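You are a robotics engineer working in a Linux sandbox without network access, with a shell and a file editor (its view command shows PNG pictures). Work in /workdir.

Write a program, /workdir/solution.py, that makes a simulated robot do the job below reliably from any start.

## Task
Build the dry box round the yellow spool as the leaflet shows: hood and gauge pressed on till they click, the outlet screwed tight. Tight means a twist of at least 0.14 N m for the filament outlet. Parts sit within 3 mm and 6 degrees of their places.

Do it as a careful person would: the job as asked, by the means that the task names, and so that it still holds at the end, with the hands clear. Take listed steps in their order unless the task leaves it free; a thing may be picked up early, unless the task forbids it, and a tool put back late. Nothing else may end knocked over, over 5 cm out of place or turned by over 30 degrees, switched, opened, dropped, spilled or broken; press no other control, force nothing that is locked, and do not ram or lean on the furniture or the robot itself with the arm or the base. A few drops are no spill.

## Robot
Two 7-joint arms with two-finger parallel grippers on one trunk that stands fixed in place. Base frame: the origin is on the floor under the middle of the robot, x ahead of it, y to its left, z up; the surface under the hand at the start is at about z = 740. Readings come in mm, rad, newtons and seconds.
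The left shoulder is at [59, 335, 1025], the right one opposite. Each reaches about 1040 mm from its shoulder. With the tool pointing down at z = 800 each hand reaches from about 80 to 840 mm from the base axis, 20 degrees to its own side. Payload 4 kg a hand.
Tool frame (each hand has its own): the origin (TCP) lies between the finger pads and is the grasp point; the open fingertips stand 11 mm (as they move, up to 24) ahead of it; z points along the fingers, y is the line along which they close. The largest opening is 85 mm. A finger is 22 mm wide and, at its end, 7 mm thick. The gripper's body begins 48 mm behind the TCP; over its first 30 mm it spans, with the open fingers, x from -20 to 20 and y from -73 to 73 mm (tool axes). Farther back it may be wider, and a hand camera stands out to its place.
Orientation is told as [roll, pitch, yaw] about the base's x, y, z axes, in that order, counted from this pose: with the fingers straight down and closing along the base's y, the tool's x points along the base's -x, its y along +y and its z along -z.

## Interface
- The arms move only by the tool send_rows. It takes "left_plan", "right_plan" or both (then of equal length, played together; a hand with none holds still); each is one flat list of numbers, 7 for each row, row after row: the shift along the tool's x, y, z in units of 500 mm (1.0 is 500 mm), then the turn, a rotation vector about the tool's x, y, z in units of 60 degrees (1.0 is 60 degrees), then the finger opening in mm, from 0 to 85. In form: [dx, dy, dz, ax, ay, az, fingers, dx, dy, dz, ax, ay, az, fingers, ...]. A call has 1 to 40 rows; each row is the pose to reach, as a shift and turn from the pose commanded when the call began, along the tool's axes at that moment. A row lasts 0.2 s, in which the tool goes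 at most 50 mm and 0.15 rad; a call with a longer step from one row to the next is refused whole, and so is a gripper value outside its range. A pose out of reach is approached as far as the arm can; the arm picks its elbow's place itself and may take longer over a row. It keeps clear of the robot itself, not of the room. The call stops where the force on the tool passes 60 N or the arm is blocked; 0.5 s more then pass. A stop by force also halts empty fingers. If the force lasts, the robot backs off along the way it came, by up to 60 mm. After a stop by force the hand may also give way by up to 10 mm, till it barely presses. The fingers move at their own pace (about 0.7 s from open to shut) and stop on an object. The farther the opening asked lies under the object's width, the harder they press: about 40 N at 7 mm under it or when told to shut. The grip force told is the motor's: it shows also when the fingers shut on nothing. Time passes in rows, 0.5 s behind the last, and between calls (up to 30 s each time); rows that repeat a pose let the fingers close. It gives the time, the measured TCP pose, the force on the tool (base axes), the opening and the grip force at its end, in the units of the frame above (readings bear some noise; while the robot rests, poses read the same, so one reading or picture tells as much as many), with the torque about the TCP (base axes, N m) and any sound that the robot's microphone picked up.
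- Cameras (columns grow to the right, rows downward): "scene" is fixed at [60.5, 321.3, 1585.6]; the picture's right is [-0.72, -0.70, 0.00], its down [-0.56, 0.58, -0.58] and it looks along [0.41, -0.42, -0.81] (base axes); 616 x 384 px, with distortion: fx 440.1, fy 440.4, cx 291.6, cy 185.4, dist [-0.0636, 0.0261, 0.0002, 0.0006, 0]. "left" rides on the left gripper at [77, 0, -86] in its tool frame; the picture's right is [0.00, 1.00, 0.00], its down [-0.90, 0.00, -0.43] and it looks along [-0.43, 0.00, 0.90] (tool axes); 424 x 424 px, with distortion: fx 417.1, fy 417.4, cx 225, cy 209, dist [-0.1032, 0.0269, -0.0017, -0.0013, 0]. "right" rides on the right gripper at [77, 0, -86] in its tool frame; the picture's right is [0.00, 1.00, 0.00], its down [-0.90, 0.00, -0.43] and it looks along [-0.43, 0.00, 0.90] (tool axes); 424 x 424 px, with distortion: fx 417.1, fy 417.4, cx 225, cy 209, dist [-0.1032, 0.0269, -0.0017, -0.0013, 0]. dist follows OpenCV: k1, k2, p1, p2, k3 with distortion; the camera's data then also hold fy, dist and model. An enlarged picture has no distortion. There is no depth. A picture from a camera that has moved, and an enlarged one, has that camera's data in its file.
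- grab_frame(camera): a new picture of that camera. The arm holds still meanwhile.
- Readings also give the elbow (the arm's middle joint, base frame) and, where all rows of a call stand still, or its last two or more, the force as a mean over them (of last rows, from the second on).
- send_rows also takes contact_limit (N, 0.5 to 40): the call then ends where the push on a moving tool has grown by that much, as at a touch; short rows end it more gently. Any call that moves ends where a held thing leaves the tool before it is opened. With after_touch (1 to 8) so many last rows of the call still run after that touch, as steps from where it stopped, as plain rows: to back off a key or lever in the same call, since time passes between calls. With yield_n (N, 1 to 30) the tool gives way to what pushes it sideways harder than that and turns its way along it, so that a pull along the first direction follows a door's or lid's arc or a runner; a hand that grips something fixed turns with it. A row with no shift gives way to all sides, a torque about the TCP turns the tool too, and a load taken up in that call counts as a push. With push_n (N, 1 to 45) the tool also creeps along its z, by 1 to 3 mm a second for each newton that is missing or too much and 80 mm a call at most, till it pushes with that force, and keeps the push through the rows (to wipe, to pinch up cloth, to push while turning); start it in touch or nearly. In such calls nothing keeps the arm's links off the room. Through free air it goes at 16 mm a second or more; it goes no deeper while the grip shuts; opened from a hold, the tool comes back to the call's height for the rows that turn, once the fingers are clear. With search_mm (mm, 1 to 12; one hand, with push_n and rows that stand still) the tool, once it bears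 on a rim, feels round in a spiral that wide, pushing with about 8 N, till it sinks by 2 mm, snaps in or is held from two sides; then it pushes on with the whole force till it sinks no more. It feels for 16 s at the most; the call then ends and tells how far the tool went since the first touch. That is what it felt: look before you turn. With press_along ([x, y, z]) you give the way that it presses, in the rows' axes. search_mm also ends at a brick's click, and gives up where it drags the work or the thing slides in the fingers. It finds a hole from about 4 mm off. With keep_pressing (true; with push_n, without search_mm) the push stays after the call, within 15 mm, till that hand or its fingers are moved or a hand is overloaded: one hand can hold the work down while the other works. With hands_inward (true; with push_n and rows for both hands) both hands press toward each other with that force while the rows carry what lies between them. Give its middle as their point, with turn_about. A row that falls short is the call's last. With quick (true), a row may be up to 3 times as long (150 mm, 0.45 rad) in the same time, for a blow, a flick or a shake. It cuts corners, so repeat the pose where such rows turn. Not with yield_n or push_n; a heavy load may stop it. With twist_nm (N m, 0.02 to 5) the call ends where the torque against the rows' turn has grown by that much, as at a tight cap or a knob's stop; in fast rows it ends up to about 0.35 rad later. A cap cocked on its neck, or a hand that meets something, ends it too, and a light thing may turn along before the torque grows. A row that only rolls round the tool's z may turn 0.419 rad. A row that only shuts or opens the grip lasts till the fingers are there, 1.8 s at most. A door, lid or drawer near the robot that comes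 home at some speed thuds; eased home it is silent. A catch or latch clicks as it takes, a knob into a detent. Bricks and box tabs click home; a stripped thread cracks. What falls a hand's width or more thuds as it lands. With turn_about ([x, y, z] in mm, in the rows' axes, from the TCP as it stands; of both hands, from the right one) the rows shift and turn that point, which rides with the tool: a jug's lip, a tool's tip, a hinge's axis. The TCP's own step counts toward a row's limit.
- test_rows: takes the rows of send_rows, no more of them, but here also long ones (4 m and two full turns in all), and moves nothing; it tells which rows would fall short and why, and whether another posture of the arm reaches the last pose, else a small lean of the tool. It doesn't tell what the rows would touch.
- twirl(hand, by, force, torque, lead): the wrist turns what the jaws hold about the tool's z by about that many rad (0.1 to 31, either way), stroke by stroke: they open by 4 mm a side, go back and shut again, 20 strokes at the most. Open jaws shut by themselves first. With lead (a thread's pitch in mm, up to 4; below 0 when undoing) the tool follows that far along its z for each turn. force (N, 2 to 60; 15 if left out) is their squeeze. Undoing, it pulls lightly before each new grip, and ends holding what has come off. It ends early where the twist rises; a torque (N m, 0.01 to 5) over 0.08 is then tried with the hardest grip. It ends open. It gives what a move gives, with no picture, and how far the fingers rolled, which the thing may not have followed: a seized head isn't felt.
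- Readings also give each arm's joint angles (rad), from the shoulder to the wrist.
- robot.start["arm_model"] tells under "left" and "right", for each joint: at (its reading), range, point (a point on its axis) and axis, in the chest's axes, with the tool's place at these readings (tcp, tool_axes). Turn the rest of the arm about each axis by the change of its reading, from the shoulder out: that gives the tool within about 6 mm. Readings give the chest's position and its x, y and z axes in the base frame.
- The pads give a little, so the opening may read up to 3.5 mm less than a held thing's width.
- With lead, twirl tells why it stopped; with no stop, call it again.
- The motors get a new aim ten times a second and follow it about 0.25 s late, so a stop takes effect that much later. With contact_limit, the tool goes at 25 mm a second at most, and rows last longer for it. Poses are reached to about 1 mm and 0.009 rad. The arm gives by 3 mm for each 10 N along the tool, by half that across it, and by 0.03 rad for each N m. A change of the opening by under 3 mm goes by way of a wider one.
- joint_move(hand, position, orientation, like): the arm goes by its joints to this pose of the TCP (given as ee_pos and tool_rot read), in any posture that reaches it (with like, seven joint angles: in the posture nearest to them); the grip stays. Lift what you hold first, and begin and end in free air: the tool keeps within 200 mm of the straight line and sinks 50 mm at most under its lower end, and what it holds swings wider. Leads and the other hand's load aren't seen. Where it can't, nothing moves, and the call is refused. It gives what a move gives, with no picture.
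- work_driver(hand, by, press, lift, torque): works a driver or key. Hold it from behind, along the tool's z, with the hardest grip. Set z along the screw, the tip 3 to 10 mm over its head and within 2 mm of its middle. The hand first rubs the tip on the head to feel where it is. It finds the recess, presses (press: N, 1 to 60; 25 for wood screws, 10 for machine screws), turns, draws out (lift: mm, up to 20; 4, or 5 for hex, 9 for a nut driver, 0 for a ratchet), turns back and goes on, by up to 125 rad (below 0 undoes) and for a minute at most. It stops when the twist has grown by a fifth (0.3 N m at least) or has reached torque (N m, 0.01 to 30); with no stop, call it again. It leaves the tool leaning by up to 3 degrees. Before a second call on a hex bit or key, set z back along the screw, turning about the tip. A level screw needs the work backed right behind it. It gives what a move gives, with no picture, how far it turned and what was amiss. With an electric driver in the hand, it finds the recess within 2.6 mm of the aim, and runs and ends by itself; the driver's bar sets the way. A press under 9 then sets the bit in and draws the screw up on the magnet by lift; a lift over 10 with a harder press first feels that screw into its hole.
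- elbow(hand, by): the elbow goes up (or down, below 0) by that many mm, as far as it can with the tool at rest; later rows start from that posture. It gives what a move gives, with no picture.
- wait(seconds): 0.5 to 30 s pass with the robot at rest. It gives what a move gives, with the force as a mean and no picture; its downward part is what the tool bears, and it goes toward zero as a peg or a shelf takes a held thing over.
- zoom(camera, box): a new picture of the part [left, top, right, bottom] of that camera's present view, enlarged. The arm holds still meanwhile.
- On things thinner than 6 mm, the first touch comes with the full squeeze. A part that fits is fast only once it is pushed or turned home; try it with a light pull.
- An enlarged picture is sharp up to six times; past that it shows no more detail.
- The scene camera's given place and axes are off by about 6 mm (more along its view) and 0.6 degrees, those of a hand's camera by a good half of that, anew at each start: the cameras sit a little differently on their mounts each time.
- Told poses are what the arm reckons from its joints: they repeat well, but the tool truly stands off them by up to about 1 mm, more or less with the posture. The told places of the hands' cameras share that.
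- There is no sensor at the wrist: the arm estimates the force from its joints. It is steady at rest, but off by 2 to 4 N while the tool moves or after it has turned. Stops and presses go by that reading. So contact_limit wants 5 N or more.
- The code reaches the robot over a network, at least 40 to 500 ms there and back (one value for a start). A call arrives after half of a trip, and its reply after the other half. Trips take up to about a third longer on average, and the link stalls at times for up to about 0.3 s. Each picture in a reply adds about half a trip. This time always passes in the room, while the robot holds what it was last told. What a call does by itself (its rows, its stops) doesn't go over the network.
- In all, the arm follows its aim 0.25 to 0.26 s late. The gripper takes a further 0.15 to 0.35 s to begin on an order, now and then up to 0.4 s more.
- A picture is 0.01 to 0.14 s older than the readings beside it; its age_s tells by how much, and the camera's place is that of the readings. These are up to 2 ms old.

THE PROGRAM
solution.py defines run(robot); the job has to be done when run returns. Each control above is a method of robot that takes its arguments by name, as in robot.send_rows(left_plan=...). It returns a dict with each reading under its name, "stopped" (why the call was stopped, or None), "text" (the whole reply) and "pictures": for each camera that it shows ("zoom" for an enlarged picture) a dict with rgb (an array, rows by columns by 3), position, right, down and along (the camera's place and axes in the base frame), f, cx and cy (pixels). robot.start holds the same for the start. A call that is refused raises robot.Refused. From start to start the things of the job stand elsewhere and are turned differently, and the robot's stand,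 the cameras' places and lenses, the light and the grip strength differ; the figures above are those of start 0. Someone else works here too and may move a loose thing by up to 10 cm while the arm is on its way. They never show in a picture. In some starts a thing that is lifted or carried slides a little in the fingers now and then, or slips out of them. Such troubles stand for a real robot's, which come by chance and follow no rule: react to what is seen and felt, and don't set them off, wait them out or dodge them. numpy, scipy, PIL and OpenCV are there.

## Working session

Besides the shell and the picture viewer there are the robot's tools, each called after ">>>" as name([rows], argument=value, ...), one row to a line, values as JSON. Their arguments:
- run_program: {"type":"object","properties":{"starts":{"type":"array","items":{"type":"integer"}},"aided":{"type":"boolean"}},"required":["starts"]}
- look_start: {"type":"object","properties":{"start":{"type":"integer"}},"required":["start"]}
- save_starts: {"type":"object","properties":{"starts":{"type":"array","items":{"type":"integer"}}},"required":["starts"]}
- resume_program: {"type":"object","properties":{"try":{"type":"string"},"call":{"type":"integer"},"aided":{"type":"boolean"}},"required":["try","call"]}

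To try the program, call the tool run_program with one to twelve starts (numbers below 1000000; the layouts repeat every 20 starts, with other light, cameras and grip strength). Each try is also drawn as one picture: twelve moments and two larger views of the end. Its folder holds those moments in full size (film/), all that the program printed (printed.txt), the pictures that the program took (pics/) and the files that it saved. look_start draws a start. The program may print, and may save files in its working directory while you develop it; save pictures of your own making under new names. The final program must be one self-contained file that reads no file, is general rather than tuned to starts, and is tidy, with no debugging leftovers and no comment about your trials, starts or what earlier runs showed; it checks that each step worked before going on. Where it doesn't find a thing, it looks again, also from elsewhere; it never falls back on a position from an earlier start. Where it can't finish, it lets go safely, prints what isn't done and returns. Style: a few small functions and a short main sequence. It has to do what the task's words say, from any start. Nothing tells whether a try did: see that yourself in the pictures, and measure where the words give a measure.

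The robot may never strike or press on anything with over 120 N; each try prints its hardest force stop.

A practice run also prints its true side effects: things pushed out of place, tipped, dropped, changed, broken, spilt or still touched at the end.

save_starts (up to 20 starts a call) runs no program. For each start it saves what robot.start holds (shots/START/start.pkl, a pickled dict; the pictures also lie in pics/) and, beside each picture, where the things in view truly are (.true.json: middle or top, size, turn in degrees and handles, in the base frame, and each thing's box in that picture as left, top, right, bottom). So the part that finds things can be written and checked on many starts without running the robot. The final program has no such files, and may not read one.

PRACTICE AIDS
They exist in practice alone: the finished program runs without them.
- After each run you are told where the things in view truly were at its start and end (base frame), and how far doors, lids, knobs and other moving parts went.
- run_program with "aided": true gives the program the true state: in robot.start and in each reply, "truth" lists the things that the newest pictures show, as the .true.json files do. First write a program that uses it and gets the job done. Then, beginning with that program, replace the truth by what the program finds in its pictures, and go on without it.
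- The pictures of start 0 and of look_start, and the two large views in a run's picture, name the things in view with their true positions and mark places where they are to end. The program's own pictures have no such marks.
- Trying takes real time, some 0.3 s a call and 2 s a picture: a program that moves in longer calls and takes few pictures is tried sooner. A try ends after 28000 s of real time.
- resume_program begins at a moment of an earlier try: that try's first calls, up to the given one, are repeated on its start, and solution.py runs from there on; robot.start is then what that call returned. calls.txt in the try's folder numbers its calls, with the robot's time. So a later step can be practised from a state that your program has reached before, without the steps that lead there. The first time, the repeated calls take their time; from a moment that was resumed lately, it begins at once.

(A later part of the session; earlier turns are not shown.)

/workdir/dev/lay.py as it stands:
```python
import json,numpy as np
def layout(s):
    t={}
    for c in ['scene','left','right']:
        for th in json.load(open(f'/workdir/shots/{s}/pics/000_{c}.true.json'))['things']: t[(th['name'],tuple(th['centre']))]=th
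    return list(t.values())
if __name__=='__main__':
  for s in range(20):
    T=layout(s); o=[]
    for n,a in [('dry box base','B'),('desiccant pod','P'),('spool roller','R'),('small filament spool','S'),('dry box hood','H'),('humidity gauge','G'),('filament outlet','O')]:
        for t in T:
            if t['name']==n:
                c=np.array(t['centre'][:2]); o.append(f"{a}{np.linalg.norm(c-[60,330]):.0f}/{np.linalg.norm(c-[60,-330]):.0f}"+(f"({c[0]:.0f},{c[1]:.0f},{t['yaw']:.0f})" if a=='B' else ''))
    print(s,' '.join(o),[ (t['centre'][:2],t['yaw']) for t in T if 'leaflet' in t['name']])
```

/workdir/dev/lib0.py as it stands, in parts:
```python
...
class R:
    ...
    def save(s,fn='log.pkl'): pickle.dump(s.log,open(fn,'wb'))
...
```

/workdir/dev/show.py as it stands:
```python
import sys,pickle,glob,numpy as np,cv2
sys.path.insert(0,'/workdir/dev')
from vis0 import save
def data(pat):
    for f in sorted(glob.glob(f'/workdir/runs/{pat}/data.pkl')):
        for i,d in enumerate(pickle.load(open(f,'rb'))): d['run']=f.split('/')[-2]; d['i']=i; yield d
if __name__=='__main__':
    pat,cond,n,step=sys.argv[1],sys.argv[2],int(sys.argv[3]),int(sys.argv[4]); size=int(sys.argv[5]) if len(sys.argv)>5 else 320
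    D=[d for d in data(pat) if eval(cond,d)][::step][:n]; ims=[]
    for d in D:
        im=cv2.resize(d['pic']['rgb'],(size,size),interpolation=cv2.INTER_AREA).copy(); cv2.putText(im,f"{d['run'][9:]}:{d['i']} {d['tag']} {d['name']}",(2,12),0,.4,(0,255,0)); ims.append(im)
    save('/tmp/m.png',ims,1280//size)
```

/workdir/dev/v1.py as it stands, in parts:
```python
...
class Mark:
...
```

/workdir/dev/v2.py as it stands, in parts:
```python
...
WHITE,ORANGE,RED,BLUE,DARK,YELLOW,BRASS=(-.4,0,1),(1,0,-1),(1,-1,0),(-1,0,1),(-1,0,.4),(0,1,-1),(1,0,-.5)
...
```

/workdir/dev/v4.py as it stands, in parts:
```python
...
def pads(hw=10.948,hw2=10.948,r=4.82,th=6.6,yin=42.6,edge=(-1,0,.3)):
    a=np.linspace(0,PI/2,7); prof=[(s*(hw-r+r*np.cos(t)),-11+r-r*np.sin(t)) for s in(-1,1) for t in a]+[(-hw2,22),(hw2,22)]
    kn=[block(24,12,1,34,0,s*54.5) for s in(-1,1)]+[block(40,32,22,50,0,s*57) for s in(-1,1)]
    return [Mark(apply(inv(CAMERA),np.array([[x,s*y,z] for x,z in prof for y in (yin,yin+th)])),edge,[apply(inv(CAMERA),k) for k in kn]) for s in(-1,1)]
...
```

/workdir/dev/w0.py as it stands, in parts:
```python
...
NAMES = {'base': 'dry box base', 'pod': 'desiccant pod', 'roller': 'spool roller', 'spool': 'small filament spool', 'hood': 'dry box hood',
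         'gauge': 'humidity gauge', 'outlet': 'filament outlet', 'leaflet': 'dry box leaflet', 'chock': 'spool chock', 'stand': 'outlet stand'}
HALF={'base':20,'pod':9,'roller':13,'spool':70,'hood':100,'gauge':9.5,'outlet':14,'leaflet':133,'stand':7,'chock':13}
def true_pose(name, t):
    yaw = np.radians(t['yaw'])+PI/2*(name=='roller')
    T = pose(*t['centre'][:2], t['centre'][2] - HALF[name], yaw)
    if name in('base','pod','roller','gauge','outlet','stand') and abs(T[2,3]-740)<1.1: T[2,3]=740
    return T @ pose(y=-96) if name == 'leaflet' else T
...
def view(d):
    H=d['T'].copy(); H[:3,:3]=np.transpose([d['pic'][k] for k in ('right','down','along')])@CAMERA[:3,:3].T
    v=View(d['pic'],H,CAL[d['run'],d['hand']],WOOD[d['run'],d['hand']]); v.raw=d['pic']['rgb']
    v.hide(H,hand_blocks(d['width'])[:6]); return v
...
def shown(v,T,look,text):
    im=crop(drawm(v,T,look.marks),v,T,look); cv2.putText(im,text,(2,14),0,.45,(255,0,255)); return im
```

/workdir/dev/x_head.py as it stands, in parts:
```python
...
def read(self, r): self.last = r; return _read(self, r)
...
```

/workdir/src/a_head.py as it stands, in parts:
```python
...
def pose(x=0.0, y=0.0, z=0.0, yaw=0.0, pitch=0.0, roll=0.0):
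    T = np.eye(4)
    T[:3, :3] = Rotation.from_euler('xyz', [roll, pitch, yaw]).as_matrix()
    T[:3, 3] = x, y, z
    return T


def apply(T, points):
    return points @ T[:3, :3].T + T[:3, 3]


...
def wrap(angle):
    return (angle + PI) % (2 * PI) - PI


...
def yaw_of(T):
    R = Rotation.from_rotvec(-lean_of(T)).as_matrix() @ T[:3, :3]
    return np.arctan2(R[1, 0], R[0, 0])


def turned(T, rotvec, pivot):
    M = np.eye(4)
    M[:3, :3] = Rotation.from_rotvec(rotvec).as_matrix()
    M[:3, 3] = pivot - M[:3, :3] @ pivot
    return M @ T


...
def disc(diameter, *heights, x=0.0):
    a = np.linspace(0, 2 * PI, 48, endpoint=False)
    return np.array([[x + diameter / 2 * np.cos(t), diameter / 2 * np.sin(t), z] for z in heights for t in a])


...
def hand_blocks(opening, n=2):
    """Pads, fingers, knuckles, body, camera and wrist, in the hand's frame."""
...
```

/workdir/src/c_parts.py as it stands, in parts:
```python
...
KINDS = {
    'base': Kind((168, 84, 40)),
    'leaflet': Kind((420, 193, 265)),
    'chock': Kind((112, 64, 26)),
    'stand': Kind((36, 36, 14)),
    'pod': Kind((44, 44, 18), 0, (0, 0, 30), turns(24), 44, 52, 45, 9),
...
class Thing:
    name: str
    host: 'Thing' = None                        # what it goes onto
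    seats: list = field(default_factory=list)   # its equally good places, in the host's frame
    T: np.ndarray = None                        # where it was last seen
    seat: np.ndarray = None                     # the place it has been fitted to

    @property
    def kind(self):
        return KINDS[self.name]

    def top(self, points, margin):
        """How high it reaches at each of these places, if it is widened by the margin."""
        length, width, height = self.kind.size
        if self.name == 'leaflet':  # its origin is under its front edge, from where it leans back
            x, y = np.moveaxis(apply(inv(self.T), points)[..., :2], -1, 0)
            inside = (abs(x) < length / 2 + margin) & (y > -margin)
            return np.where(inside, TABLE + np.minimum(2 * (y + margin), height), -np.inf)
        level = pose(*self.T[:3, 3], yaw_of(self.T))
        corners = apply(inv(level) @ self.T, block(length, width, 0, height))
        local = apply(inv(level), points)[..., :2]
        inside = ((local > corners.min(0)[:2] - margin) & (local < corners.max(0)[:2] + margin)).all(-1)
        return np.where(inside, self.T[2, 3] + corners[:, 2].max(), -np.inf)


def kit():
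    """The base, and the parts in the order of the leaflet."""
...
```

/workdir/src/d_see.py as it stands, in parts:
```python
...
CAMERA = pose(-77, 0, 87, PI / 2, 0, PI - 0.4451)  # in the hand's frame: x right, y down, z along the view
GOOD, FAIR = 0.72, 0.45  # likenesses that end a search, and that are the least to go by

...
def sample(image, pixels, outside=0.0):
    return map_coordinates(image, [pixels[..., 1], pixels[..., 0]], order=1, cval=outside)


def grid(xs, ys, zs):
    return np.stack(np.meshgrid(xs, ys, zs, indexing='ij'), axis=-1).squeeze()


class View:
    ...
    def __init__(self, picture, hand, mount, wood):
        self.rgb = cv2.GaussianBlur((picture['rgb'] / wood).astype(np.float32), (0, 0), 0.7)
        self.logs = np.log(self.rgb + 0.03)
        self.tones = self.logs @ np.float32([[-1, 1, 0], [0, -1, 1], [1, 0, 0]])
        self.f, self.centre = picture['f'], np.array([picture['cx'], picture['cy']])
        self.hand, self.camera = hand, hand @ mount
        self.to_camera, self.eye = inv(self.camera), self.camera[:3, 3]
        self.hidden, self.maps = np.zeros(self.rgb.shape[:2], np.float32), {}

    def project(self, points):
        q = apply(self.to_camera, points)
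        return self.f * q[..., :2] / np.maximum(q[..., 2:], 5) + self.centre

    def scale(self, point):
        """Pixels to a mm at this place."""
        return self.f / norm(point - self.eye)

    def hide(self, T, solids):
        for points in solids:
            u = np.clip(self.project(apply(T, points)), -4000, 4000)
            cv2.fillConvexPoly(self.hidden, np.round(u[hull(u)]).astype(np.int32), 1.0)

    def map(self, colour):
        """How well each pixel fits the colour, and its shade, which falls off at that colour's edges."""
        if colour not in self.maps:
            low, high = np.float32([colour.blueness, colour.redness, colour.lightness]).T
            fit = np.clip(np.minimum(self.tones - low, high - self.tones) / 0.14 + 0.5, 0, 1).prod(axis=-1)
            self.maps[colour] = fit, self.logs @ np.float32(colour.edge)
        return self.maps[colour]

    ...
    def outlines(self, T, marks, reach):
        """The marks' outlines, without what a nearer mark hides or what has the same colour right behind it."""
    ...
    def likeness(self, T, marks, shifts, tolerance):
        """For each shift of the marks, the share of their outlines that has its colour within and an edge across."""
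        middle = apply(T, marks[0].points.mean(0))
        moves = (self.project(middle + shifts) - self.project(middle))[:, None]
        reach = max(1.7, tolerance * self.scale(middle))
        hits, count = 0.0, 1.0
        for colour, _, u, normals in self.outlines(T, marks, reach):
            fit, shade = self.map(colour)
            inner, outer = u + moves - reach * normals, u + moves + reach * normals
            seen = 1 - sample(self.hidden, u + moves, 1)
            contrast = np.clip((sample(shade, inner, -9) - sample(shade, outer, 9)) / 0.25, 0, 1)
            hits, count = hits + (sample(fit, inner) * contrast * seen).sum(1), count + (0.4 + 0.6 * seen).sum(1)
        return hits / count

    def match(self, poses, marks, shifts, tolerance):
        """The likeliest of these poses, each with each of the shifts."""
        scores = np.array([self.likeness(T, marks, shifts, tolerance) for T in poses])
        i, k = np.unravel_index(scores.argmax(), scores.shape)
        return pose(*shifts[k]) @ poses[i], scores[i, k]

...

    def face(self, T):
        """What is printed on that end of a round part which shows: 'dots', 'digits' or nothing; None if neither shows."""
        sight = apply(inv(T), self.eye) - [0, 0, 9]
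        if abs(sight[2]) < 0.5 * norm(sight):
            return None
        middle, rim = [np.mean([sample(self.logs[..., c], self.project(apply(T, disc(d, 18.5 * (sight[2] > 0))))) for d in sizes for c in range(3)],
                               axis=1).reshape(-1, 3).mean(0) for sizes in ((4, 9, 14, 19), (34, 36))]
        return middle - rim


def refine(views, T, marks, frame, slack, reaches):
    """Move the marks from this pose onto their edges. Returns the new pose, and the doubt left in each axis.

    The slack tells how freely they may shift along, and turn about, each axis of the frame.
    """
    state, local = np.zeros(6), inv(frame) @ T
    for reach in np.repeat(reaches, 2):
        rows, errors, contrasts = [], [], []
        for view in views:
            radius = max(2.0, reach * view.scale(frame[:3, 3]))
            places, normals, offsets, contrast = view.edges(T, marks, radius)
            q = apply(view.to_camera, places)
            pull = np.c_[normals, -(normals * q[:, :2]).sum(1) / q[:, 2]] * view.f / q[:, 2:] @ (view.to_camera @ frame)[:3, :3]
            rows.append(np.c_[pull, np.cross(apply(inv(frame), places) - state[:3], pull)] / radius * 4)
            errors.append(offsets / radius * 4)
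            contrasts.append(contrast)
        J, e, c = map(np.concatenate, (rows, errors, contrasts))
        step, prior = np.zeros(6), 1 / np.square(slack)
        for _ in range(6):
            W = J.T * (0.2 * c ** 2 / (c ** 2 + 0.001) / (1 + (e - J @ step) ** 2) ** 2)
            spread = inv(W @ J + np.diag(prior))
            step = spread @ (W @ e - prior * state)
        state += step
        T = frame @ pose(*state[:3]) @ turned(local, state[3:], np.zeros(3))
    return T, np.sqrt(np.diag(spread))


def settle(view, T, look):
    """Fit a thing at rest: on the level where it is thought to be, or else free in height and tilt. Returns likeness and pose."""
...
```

```bash
cd /workdir/src; python - <<'E'
s=open('d_see.py').read()
a=s.index("    def face"); b=s.index("def refine")
s=s[:a]+'''    def face_fits(self, T, printed):
        """Whether the end of a round part that shows has this print on it, if it is the top, and none, if not."""
        sight = apply(inv(T), self.eye)
        if not printed or abs(sight[2] - 9) < 0.55 * norm(sight):
            return True
        u = self.project(apply(T, grid(*[np.arange(-11, 11.1, 0.5)] * 2, 18.5 * (sight[2] > 0))))
        redness, lightness = sample(self.tones[..., 1], u), sample(self.tones[..., 2], u)
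        dots = np.mean(redness > np.median(redness) + 0.08) > 0.06
        digits = np.mean(lightness < np.median(lightness) - 0.2) > 0.03
        return ('dots' if dots else 'digits' if digits else '') == (printed if sight[2] > 0 else '')


'''+s[b:]
s+='''def fit_in_hand(view, T, look):
    """Fit a held part, which may have slid and turned between the pads. Returns likeness and pose."""
    middle, axes = apply(T, look.marks[-1].points.mean(0)), view.hand[:3, :3]
    frame = pose(*middle) @ pose(*-view.hand[:3, 3]) @ view.hand
    shifts = grid(np.arange(-15, 16, 2.5), 0, np.arange(-15, 16, 2.5)).reshape(-1, 3) @ axes.T
    best = 0, T
    for searched in (False, True):
        if searched:
            T = view.match([turned(T, axes[:, 1] * a, middle) for a in np.arange(-0.45, 0.5, 0.09)], look.marks, shifts, 1.6)[0]
        fitted = refine([view], T, look.marks, frame, [4, 0.3, 4, 0.004, 0.1, 0.004], (3, 1.5, 0.7, 0.4))[0]
        score = view.likeness(fitted, look.marks, np.zeros((1, 3)), 0.7)[0]
        if score > best[0] + 0.05:
            best = score, fitted
    return best


'''
open('d_see.py','w').write(s)
E
cd ../dev; cat >> w0.py <<'E'
def heldview(d):
    v=view(d); v.hidden[:]=0; v.hide(v.hand,[b for i,b in enumerate(hand_blocks(d['width'])[:6])]); return v
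E
cat > w5.py <<'E'
exec(open('/workdir/dev/w0.py').read())
ims=[]
for name in sys.argv[1].split(','):
    look=LOOKS[name]; R=[]
    for d in D:
        if d['tag']!='held' or d['load']!=name or abs(d['width']-KINDS[name].width)>3: continue
        v=view(d); G=v.hand@inv(pose(*KINDS[name].grasp))
        if name=='hood': G=v.hand@d['grip']
        s,T=fit_in_hand(v,G,look); c=apply(T,np.array([0,0,HALF[name]]))
        t=min([t for t in d['truth'] if t['name']==NAMES[name]],key=lambda t:norm(t['centre']-c),default=None)
        if t is None: continue
        g=inv(v.hand)@T; e=(c-t['centre'])@v.hand[:3,:3]; mv=(c-apply(G,np.array([0,0,HALF[name]])))@v.hand[:3,:3]
        R.append((s,v,T,f'{name} {s:.2f} {d["run"][9:]}:{d["i"]}',[*e,np.degrees(np.arcsin(g[0,2])),*mv],abs(t['tilt']-90*(name in('roller','spool')))))
    R.sort(key=lambda r:r[0]); E=np.array([r[4] for r in R]); print(name,len(R),np.percentile([r[0] for r in R],[0,10,50,90]),'mean',E.mean(0),'sd',E.std(0))
    for r in R:
        if abs(np.array(r[4][:3])).max()>1.6 or abs(r[4][3])>1.5 or r[5]>1: print('    ',r[3],np.array(r[4]),r[5])
    ims+=[shown(v,T,look,t) for s,v,T,t,*_ in (R[0],R[len(R)//2])]
save('/tmp/m.png',ims,4)
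E
python w5.py pod,roller,spool,hood,gauge,outlet
```

```text
pod 31 [0.74 0.84 0.9  0.92] mean [-0.26 -0.09 -0.55 -0.45 -0.25 -0.01 -0.59] sd [0.48 0.58 0.45 0.75 0.54 0.03 0.6 ]
     pod 0.77 9:18 [-1.51 -0.67  0.6   3.57 -1.34  0.04  0.49] 0
     pod 0.90 8:18 [-0.07  0.77 -2.11 -0.29 -1.04 -0.03 -2.5 ] 0
roller 54 [0.41 0.67 0.7  0.73] mean [ 0.11 -0.15 -0.12  1.45 -0.09 -0.03 -0.36] sd [1.56 0.43 2.5  4.58 1.53 0.04 2.14]
     roller 0.41 14:41 [ 2.86 -0.68 -6.23  0.17  2.53 -0.07 -4.73] 17
     roller 0.64 14:38 [ 6.   -0.44 -9.09  0.92  5.82  0.03 -7.59] 16
     roller 0.65 14:40 [  5.42  -0.33 -10.08   0.78   5.77   0.05  -7.58] 17
     roller 0.65 14:43 [ 6.28 -0.1  -9.24  1.91  5.58  0.02 -7.14] 17
     roller 0.67 5:35 [-1.88 -0.25  1.23  0.27  0.49  0.    0.73] 0
     roller 0.67 5:37 [-1.54 -0.18  1.62  0.29  0.45 -0.01  0.81] 0
     roller 0.72 13:30 [-1.1  -0.45  1.39 17.88 -1.1  -0.01  4.19] 16
     roller 0.72 13:33 [-0.63 -0.14  1.06 17.33 -0.67 -0.    3.56] 17
     roller 0.73 13:35 [-0.62  0.19  1.76 17.65 -0.87 -0.03  3.86] 17
     roller 0.73 13:32 [-1.39 -0.03  1.01 17.37 -0.79 -0.03  3.71] 16
spool 18 [0.45 0.5  0.57 0.63] mean [ 0.79  0.17 -1.01  1.15  1.36  0.   -1.75] sd [0.78 0.46 0.82 7.01 1.62 0.11 1.07]
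     spool 0.47 3:43 [ 2.88  0.16  1.25 27.31  6.33 -0.23 -2.28] 0
     spool 0.56 6:42 [ 0.35 -0.28 -1.83 -1.23  0.32  0.06 -2.03] 0
     spool 0.57 5:43 [ 0.79 -0.39 -0.49 -3.44  0.95  0.05 -1.18] 0
     spool 0.60 11:45 [ 1.3  -0.18 -1.84  0.67  0.35  0.08 -1.65] 0
     spool 0.60 11:42 [ 1.12 -0.19 -0.65  1.53  0.14  0.13 -1.34] 0
     spool 0.61 4:48 [ 0.9   1.11 -1.4  -3.06  1.97  0.04 -1.4 ] 0
     spool 0.63 4:45 [ 1.06  0.9  -1.59 -2.74  1.31  0.19 -1.29] 0
     spool 0.63 5:45 [ 0.64 -0.19 -0.5  -1.85  0.62  0.05 -1.2 ] 0
     spool 0.69 3:45 [ 1.38  0.66 -1.68 10.84  4.57 -0.03 -5.72] 0
hood 18 [0.72 0.76 0.78 0.81] mean [-0.06 -0.23  0.33 -0.08  0.07 -0.03  0.06] sd [0.44 0.28 0.44 0.23 0.49 0.06 1.08]
     hood 0.77 5:51 [ 0.26 -0.24  0.72  0.24 -0.14  0.04  0.28] 2
     hood 0.82 3:54 [-0.06 -0.25  0.81 -0.    0.19 -0.03  0.4 ] 2
gauge 14 [0.42 0.5  0.61 0.83] mean [ 0.37 -0.05 -1.12  0.07  0.51 -0.06 -0.71] sd [1.04 0.34 0.94 1.27 1.15 0.06 0.94]
     gauge 0.48 0:66 [ 0.8  -0.17 -1.09 -2.4   0.51  0.05 -1.2 ] 0
     gauge 0.59 3:65 [ 0.71 -0.03 -2.22 -0.27  1.15 -0.09 -1.02] 0
     gauge 0.62 6:62 [ 3.82 -0.56 -4.02  4.04  4.19 -0.21 -3.82] 1
outlet 10 [0.74 0.74 0.77 0.8 ] mean [ 0.61  0.09 -0.8   0.14  0.67 -0.01 -0.82] sd [0.54 0.37 0.61 0.82 0.76 0.12 0.5 ]
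     outlet 0.74 0:75 [ 0.64  0.5  -0.84  1.91 -0.22  0.1  -0.94] 1
     outlet 0.80 0:74 [ 1.14  0.83 -1.69  1.33  0.42  0.18 -1.59] 1
     outlet 0.81 5:68 [ 1.69 -0.47 -0.45 -0.47  1.68  0.01 -1.15] 1
```

View /tmp/m.png

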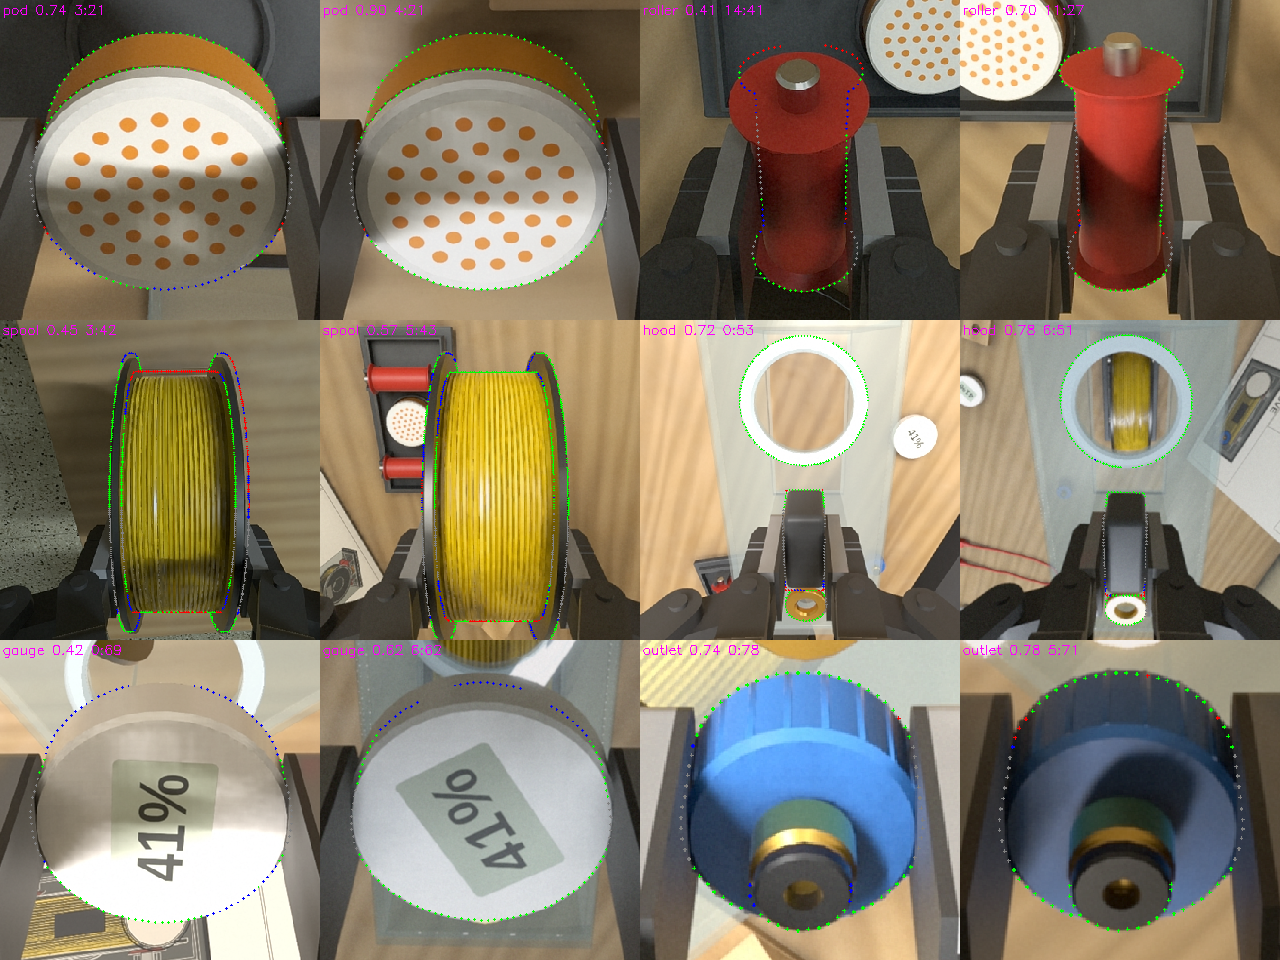

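```bash
cd /workdir/runs; grep -H "SLID\|lost\|left the tool" 02[456]*/log.txt | cut -c1-150 | head -40; grep -H -B3 -A8 "SLID" 026_start14/log.txt | cut -c1-170 | head -40
```

```text
025_start0/log.txt:      193 send_rows ['heard: thud', 'stopped in row 16 (left hand): the held thing left the tool; the commanded pose is now the mea
025_start3/log.txt:      226 send_rows ['heard: thud', 'stopped in row 21 (left hand): the held thing left the tool; the commanded pose is now the mea
026_start11/log.txt:   SLID roller [ 0.2  0.8 -1.5] 90
026_start11/log.txt:   SLID roller [-0.9  0.6  1.7] 90
026_start11/log.txt:   SLID roller [-1.   1.2 -1.3] 90
026_start14/log.txt:   SLID roller [-0.3 -0.3 -1.6] 90
026_start14/log.txt:   SLID roller [-0.9  0.7 -1.4] 90
026_start14/log.txt:   SLID roller [-0.2  0.5  2.9] 74
026_start5/log.txt:   SLID roller [ 2.3  0.3 -0.5] 90
026_start8/log.txt:      44 send_rows ['stopped in row 16 (left hand): the held thing left the tool; the commanded pose is now the measured one'] 70.8
026_start9/log.txt:      71 send_rows ['stopped in row 12 (right hand): the held thing left the tool; the commanded pose is now the measured one'] 113
026_start14/log.txt-SEATED pod [ 0.  0. 10.] [] t 93.1
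026_start14/log.txt-PICK roller right [332. 149. 772.] twist 5.19 lean 0.0 cost 2 True t 111.2
026_start14/log.txt-  held roller w 20.1 [-0.3 -0.3 -1.6] 90 z 789 t 119.1
026_start14/log.txt:   SLID roller [-0.3 -0.3 -1.6] 90
026_start14/log.txt-  held roller w 20.1 [ 0.1  0.3 -0. ] 89 z 865 t 124.6
026_start14/log.txt-  held roller w 20.1 [-0.1 -0.2  0.5] 89 z 829 t 127.1
026_start14/log.txt-  lower roller right proud -1.0 F 3.84 lag [-0.   0.5  3.5] [] stretch 579
026_start14/log.txt-SEATED roller [-42.    0.5  21. ] [] t 147.4
026_start14/log.txt-PICK roller left [330. 306. 772.] twist 0.7 lean 0.0 cost 67 True t 163.2
026_start14/log.txt-  held roller w 20.1 [-0.4 -0.5 -1.3] 90 z 788 t 171.2
026_start14/log.txt-  held roller w 20.1 [-0.5  0.1 -1.2] 90 z 863 t 178.5
026_start14/log.txt-  held roller w 20.1 [-0.9  0.7 -1.4] 90 z 828 t 181.0
026_start14/log.txt:   SLID roller [-0.9  0.7 -1.4] 90
026_start14/log.txt-  lower roller left proud 5.6 F 11.0 lag [ 0.9 -1.2  5.9] [] stretch 515
026_start14/log.txt-  held roller w 20.1 [-0.2  0.5  2.9] 74 z 864 t 196.5
026_start14/log.txt:   SLID roller [-0.2  0.5  2.9] 74
026_start14/log.txt-  held roller w 20.1 [0.3 0.4 1. ] 73 z 826 t 198.9
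026_start14/log.txt-  lower roller left proud 8.5 F -0.04 lag [ 0.6 -0.1  3. ] [] stretch 513
026_start14/log.txt-  held roller w 20.1 [-0.3  0.6 -0. ] 73 z 862 t 209.7
026_start14/log.txt-  held roller w 20.1 [-0.7  0.1  0.6] 73 z 827 t 212.1
026_start14/log.txt-  lower roller left proud 8.8 F 3.22 lag [0.8 0.1 3.4] [] stretch 514
```

```bash
cd /workdir/src; python - <<'E'
s=open('d_see.py').read()
a=s.index("def fit_in_hand")
s=s[:a]+'''def fit_in_hand(view, T, look):
    """Fit a held part: where it was in the fingers or else slid and turned between them. Returns likeness and pose."""
    middle, axes = apply(T, look.middle), view.hand[:3, :3]
    frame = pose(*middle - view.hand[:3, 3]) @ view.hand
    firm = refine([view], T, look.marks, frame, FIRM, (2, 1, 0.5))[0]
    shifts = grid(np.arange(-15, 16, 2.5), 0, np.arange(-15, 16, 2.5)).reshape(-1, 3) @ axes.T
    slid = view.match([turned(T, axes[:, 1] * a, middle) for a in np.arange(-0.45, 0.5, 0.09)], look.marks, shifts, 1.6)[0]
    slid = refine([view], slid, look.marks, frame, [4, 0.3, 4, 0.004, 0.1, 0.004], (3, 1.5, 0.7, 0.4))[0]
    scores = [view.likeness(X, look.marks, np.zeros((1, 3)), 0.7)[0] for X in (firm, slid)]
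    unmoved = norm(apply(firm, look.middle) - middle) < 2
    return (scores[0], firm) if scores[0] + 0.08 * unmoved > scores[1] else (scores[1], slid)


'''
s=s.replace("GOOD, FAIR","FIRM=[1.5, 0.3, 0.5, 0.004, 0.01, 0.004]\nGOOD, FAIR",1)
a=s.index("        middle = apply(T, marks[0]"); b=s.index("    def match")
s=s[:a]+'''        reach = max(1.7, tolerance * self.scale(apply(T, marks[0].points.mean(0))))
        hits, count = 0.0, 1.0
        for colour, places, _, normals in self.outlines(T, marks, reach):
            (fit, shade), u = self.map(colour), self.project(places + shifts[:, None])
            inner, outer, seen = u - reach * normals, u + reach * normals, 1 - sample(self.hidden, u, 1)
            contrast = np.clip((sample(shade, inner, -9) - sample(shade, outer, 9)) / 0.25, 0, 1)
            hits, count = hits + (sample(fit, inner) * contrast * seen).sum(1), count + (self.strict + (1 - self.strict) * seen).sum(1)
        return hits / count

'''+s[b:]
s=s.replace("        self.hidden, self.maps =","        self.strict = 0.4\n        self.hidden, self.maps =")
open('d_see.py','w').write(s)
s=open('d_look.py').read()
s=s.replace("""    def lowest""","""    @property
    def middle(self):
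        points = np.concatenate([m.points for m in self.marks])
        return (points.min(0) + points.max(0)) / 2

    def lowest""")
s=s.replace("Mark(PALE, disc(38, 0.7, 8.5))]","Mark(PALE, disc(38, 0.7, 8.5)), Mark(WHITE, disc(43.6, 19))]")
open('d_look.py','w').write(s)
E
cd ../dev; cat > w6.py <<'E'
exec(open('/workdir/dev/w0.py').read())
for name in sys.argv[1].split(','):
  for FIRM in ([1.5,.3,.02,.004,.0005,.004],[1.5,.3,.1,.004,.002,.004],[1.5,.3,.5,.004,.002,.004],[1.5,.3,.5,.004,.01,.004]):
    look=LOOKS[name]; R={}; n=0
    for d in D:
        if d['tag']=='near' and not d['load']: n+=1
        if d['tag']!='held' or d['load']!=name or abs(d['width']-KINDS[name].width)>3: continue
        v=view(d); G=v.hand@inv(pose(*KINDS[name].grasp))
        if name=='hood': G=v.hand@d['grip']
        t=min([t for t in d['truth'] if t['name']==NAMES[name]],key=lambda t:norm(t['centre']-G[:3,3]),default=None)
        if t is None or abs(t['tilt']-90*(name in('roller','spool')))>2: continue
        frame=pose(*apply(G,look.middle)-v.hand[:3,3])@v.hand
        T=refine([v],G,look.marks,frame,FIRM,(2,1,.5))[0]; c=apply(T,np.array([0,0,HALF[name]]))
        g=inv(v.hand)@T; e=(c-t['centre'])@v.hand[:3,:3]; mv=apply(g,np.array([0,0,HALF[name]]))-apply(inv(v.hand)@G,np.array([0,0,HALF[name]]))
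        R.setdefault(n,[]).append([mv[0],mv[2],np.degrees(np.arcsin(g[0,2])),e[0],e[2]])
    A=np.concatenate(list(R.values())); W=np.concatenate([np.array(r)-np.mean(r,0) for r in R.values() if len(r)>1])
    print(name,FIRM[2],FIRM[4],len(A),'(x,z,pitch,ex,ez) mean',A.mean(0),'sd',A.std(0),'within',W.std(0)[:3])
E
python w6.py pod,roller,spool,hood,gauge,outlet
```

```text
pod 0.02 0.0005 31 (x,z,pitch,ex,ez) mean [-0.62 -0.   -0.   -0.63  0.04] sd [0.48 0.   0.   0.43 0.45] within [0.04 0.   0.  ]
pod 0.1 0.002 31 (x,z,pitch,ex,ez) mean [-0.61 -0.03 -0.03 -0.62  0.01] sd [0.45 0.06 0.06 0.42 0.43] within [0.04 0.02 0.02]
pod 0.5 0.002 31 (x,z,pitch,ex,ez) mean [-0.52 -0.2  -0.06 -0.53 -0.16] sd [0.48 0.38 0.02 0.45 0.32] within [0.08 0.08 0.01]
pod 0.5 0.01 31 (x,z,pitch,ex,ez) mean [-0.36 -0.4  -0.4  -0.37 -0.36] sd [0.49 0.39 0.17 0.44 0.33] within [0.07 0.09 0.07]
roller 0.02 0.0005 46 (x,z,pitch,ex,ez) mean [-0.53 -0.    0.   -0.31  0.67] sd [0.54 0.   0.   0.48 0.5 ] within [0.04 0.   0.  ]
roller 0.1 0.002 46 (x,z,pitch,ex,ez) mean [-0.53 -0.02  0.01 -0.3   0.66] sd [0.53 0.04 0.02 0.49 0.48] within [0.03 0.01 0.01]
roller 0.5 0.002 46 (x,z,pitch,ex,ez) mean [-0.45 -0.19  0.01 -0.23  0.48] sd [0.46 0.3  0.02 0.52 0.45] within [0.04 0.04 0.01]
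roller 0.5 0.01 46 (x,z,pitch,ex,ez) mean [-0.46 -0.17  0.08 -0.24  0.51] sd [0.47 0.26 0.22 0.52 0.44] within [0.05 0.07 0.11]
spool 0.02 0.0005 18 (x,z,pitch,ex,ez) mean [ 0.39 -0.   -0.   -0.18  0.75] sd [0.61 0.   0.   1.   1.12] within [0.45 0.   0.  ]
spool 0.1 0.002 18 (x,z,pitch,ex,ez) mean [ 0.41 -0.01 -0.   -0.16  0.74] sd [0.63 0.01 0.   0.98 1.12] within [0.47 0.01 0.  ]
spool 0.5 0.002 18 (x,z,pitch,ex,ez) mean [ 0.5  -0.45  0.   -0.07  0.3 ] sd [0.49 0.56 0.   1.08 1.34] within [0.48 0.16 0.  ]
spool 0.5 0.01 18 (x,z,pitch,ex,ez) mean [ 0.5  -0.47 -0.   -0.07  0.28] sd [0.5  0.53 0.05 1.08 1.33] within [0.49 0.17 0.04]
hood 0.02 0.0005 18 (x,z,pitch,ex,ez) mean [-0.02  0.    0.   -0.16  0.28] sd [0.32 0.   0.   0.47 1.31] within [0.04 0.   0.  ]
hood 0.1 0.002 18 (x,z,pitch,ex,ez) mean [-0.03  0.04  0.   -0.17  0.32] sd [0.35 0.03 0.04 0.45 1.31] within [0.04 0.02 0.01]
hood 0.5 0.002 18 (x,z,pitch,ex,ez) mean [-0.01  0.24 -0.01 -0.14  0.52] sd [0.36 0.21 0.04 0.44 1.24] within [0.04 0.16 0.02]
hood 0.5 0.01 18 (x,z,pitch,ex,ez) mean [ 0.07  0.27 -0.08 -0.06  0.54] sd [0.48 0.27 0.21 0.43 1.25] within [0.13 0.2  0.08]
gauge 0.02 0.0005 14 (x,z,pitch,ex,ez) mean [ 0.15 -0.    0.    0.01 -0.41] sd [0.38 0.   0.   0.51 0.49] within [0.32 0.   0.  ]
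gauge 0.1 0.002 14 (x,z,pitch,ex,ez) mean [ 0.16 -0.01  0.01  0.02 -0.42] sd [0.39 0.03 0.02 0.5  0.49] within [0.32 0.02 0.02]
gauge 0.5 0.002 14 (x,z,pitch,ex,ez) mean [ 0.23 -0.13  0.01  0.09 -0.54] sd [0.63 0.49 0.02 0.59 0.7 ] within [0.45 0.33 0.01]
gauge 0.5 0.01 14 (x,z,pitch,ex,ez) mean [ 0.15  0.03 -0.08  0.01 -0.38] sd [0.55 0.48 0.45 0.53 0.61] within [0.38 0.32 0.25]
outlet 0.02 0.0005 10 (x,z,pitch,ex,ez) mean [ 0.01 -0.   -0.   -0.05  0.02] sd [0.47 0.   0.   0.41 0.34] within [0.04 0.   0.  ]
outlet 0.1 0.002 10 (x,z,pitch,ex,ez) mean [ 0.03 -0.01 -0.01 -0.03  0.  ] sd [0.47 0.01 0.   0.4  0.35] within [0.05 0.01 0.  ]
outlet 0.5 0.002 10 (x,z,pitch,ex,ez) mean [ 0.29 -0.32 -0.01  0.23 -0.3 ] sd [0.6  0.24 0.01 0.42 0.47] within [0.21 0.19 0.  ]
outlet 0.5 0.01 10 (x,z,pitch,ex,ez) mean [ 0.31 -0.33 -0.13  0.25 -0.31] sd [0.61 0.25 0.11 0.43 0.46] within [0.22 0.21 0.07]
```

```bash
cd /workdir/src; sed -i 's/^FIRM=.*/FIRM=[1.5, 0.3, 0.2, 0.004, 0.002, 0.004]/' d_see.py; sed -i 's/disc(43.6, 1.5, 15)/disc(43.6, 2.2, 15)/; s/wheel(124, 70/wheel(123, 70/' d_look.py; cd ../dev; python w5.py pod,roller,spool,hood,gauge,outlet; cat > w7.py <<'E'
exec(open('/workdir/dev/w0.py').read())
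from dataclasses import replace
ims=[]; base,parts=kit(); ORDER=[p.name for p in parts]
for load in sys.argv[1].split(','):
  for tag in ('near','seat'):
    R=[]
    for d in D:
        if d['tag']!=tag or d['load']!=load: continue
        name=d['name']; v=view(d); v.strict=.05; v.hide(v.hand@d['grip'],[m.points for m in LOOKS[load].marks]); ts=[t for t in d['truth'] if t['name']==NAMES[name]]
        if not ts: continue
        X=true_pose(name,ts[0]); covers=[]
        if name=='hood': X[2,3]=750
        for t in d['truth']:
            for n in ORDER:
                if t['name']==NAMES[n] and (n=='gauge')==(name=='hood') and n not in('hood','outlet') and norm((true_pose(n,t)-X)[:2,3])<60 and norm(t['centre']-v.hand[:3,3])>(70 if n=='spool' else 30) and t['centre'][2]>755:
                    covers+=[Mark(None,apply(inv(X)@true_pose(n,t),m.points)) for m in LOOKS[n].marks]
        look=replace(LOOKS[name],marks=LOOKS[name].marks+covers,loose=False)
        s,T=settle(v,X@pose(1.5,-1,0,.01),look); seat=[p for p in parts if p.name==load][0].seats[0][:3,3]
        doubt=refine([v],T,look.marks,pose(*apply(T,seat),yaw_of(T)),[8,8,1e-3,1e-4,1e-4,.2],(.6,))[1]
        R.append((s,v,T,look,f'{load} {s:.2f} {d["run"][9:]}:{d["i"]}',[*((apply(T,seat)-apply(X,seat))@v.hand[:3,:3])[:2],np.degrees(wrap(yaw_of(T)-yaw_of(X))),*doubt[:2],np.degrees(doubt[5])]))
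    if not R: continue
    R.sort(key=lambda r:r[0]); E=np.array([r[5] for r in R]); print(load,tag,len(R),np.percentile([r[0] for r in R],[0,10,50,90]),'mean',E.mean(0),'sd',E.std(0)[:3],'max',abs(E).max(0))
    ims+=[shown(v,T,look,t) for s,v,T,look,t,_ in (R[0],R[len(R)//2])]
save('/tmp/m.png',ims,4)
E
python w7.py pod,roller,spool,hood,gauge,outlet
```

```text
pod 31 [0.47 0.75 0.9  0.91] mean [-0.67 -0.07  0.05  0.01 -0.66  0.01  0.01] sd [0.39 0.59 0.34 0.03 0.38 0.04 0.18]
     pod 0.84 4:24 [-1.83  0.12  0.32  0.02 -0.87  0.01  0.11] 1
roller 54 [0.58 0.66 0.69 0.72] mean [ 0.47 -0.17 -0.55  1.08  0.27 -0.05 -0.8 ] sd [1.91 0.44 2.84 2.72 1.95 0.07 1.85]
     roller 0.58 13:30 [ 4.65 -0.62 -7.93  6.97  4.64 -0.18 -5.13] 16
     roller 0.62 13:35 [ 5.05  0.03 -7.43  6.76  4.81 -0.19 -5.33] 17
     roller 0.62 13:32 [ 1.97 -0.07 -4.39 11.45  2.56 -0.07 -1.69] 16
     roller 0.63 13:33 [ 4.88 -0.3  -7.9   6.64  4.85 -0.16 -5.4 ] 17
     roller 0.66 14:38 [ 7.05 -0.55 -9.69  2.34  6.87 -0.08 -8.19] 16
     roller 0.67 14:43 [ 4.34 -0.29 -5.38  9.07  3.64 -0.17 -3.28] 17
     roller 0.67 14:41 [ 5.44 -0.74 -6.71  7.06  5.11 -0.13 -5.21] 17
     roller 0.67 14:40 [ 4.65 -0.52 -7.58  7.39  5.   -0.14 -5.08] 17
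spool 18 [0.55 0.56 0.6  0.66] mean [ 0.64  0.17 -1.21  3.14  1.22  0.01 -1.96] sd [ 0.51  0.47  0.7  10.4   1.23  0.1   1.44]
     spool 0.55 6:43 [-0.32  0.05 -1.34  3.22  0.57 -0.02 -1.95] 0
     spool 0.57 0:48 [ 0.66  0.2  -1.66  5.98  0.91 -0.06 -1.86] 0
     spool 0.57 0:46 [ 0.38  0.75 -1.46  5.31  1.24 -0.08 -2.05] 0
     spool 0.58 3:42 [ 1.57 -0.41 -1.14  6.79  1.76 -0.29 -1.94] 0
     spool 0.58 4:46 [ 0.5   0.75 -1.31 22.51  1.67  0.04 -1.51] 0
     spool 0.59 11:43 [ -0.    -0.07  -1.36 -13.1    0.04   0.06  -1.76] 0
     spool 0.60 6:42 [  0.12  -0.34  -1.82 -12.69   0.09  -0.    -2.02] 0
     spool 0.63 11:45 [  1.25  -0.15  -1.87 -14.45   0.31   0.11  -1.67] 0
     spool 0.65 4:45 [ 0.93  0.83 -1.63  6.93  1.18  0.12 -1.33] 0
     spool 0.65 0:45 [ 1.21 -0.28 -1.26 -8.37  0.99 -0.12 -1.46] 0
     spool 0.65 11:42 [ 0.72 -0.17 -1.    3.79 -0.26  0.15 -1.7 ] 0
     spool 0.65 5:45 [ 0.83 -0.18 -0.38 24.63  0.81  0.06 -1.08] 0
     spool 0.66 4:48 [ 0.9   1.08 -1.42  9.67  1.96  0.01 -1.42] 0
     spool 0.68 3:43 [ 0.93  0.34 -2.21  9.62  4.38 -0.04 -5.74] 0
     spool 0.73 3:45 [ 1.02  0.73 -1.69  5.57  4.21  0.04 -5.74] 0
hood 18 [0.72 0.76 0.78 0.81] mean [-0.15 -0.22  0.16 -0.   -0.01 -0.02 -0.11] sd [0.46 0.27 0.44 0.07 0.35 0.08 1.01]
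     hood 0.77 5:51 [ 0.48 -0.28  0.6   0.08  0.08  0.    0.16] 2
     hood 0.82 3:54 [-0.04 -0.29  0.67 -0.01  0.2  -0.08  0.26] 2
gauge 14 [0.29 0.4  0.49 0.72] mean [1.25 0.01 0.38 1.45 1.39 0.   0.78] sd [3.99 0.33 4.05 7.22 3.87 0.13 3.88]
     gauge 0.46 0:66 [15.46 -0.14 14.75 27.09 15.17  0.08 14.65] 0
     gauge 0.70 3:61 [ 0.31 -0.48 -1.41 -2.78  1.29 -0.02 -1.11] 0
     gauge 0.75 5:58 [ 1.66  0.44 -2.36 -4.22  1.52  0.04 -1.96] 1
outlet 10 [0.73 0.73 0.75 0.79] mean [-0.    0.09 -0.03 -0.01  0.06 -0.01 -0.05] sd [0.38 0.34 0.37 0.01 0.48 0.06 0.05]
pod near 9 [0.7  0.73 0.8  0.92] mean [ 0.45 -0.01  0.06  0.09  0.07  0.08] sd [1.36 0.56 0.42] max [2.46 1.29 0.78 0.11 0.12 0.11]
roller near 19 [0.63 0.68 0.76 0.83] mean [ 0.72 -0.19 -0.09  0.08  0.08  0.07] sd [0.77 1.15 0.3 ] max [1.71 3.79 0.58 0.14 0.13 0.09]
spool near 6 [0.75 0.77 0.86 0.89] mean [-0.19 -0.29 -0.2   0.06  0.07  0.07] sd [0.46 0.86 0.25] max [0.7  1.76 0.54 0.1  0.08 0.09]
hood near 6 [0.   0.   0.01 0.18] mean [ 0.94 -0.74 -0.22  0.24  0.68  0.48] sd [1.43 0.3  0.19] max [3.29 1.09 0.59 0.61 1.3  0.87]
gauge near 4 [0.58 0.63 0.83 0.91] mean [ 0.51  0.14 -0.17  0.1   0.1   0.51] sd [0.35 0.46 0.35] max [1.08 0.62 0.6  0.11 0.11 1.31]
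gauge seat 4 [0.62 0.7  0.9  0.91] mean [0.74 0.23 0.28 0.05 0.04 1.08] sd [0.27 0.46 0.72] max [1.15 0.71 1.29 0.06 0.05 2.02]
outlet near 3 [0.66 0.72 0.92 0.92] mean [ 0.07 -0.34 -0.61  0.1   0.16  0.13] sd [1.07 0.52 0.36] max [1.58 0.96 1.11 0.16 0.19 0.14]
outlet seat 3 [0.37 0.46 0.8  0.85] mean [ 0.08  0.13 -1.67  0.05  0.06  0.28] sd [0.75 0.25 0.25] max [0.96 0.46 2.03 0.06 0.07 0.31]
```

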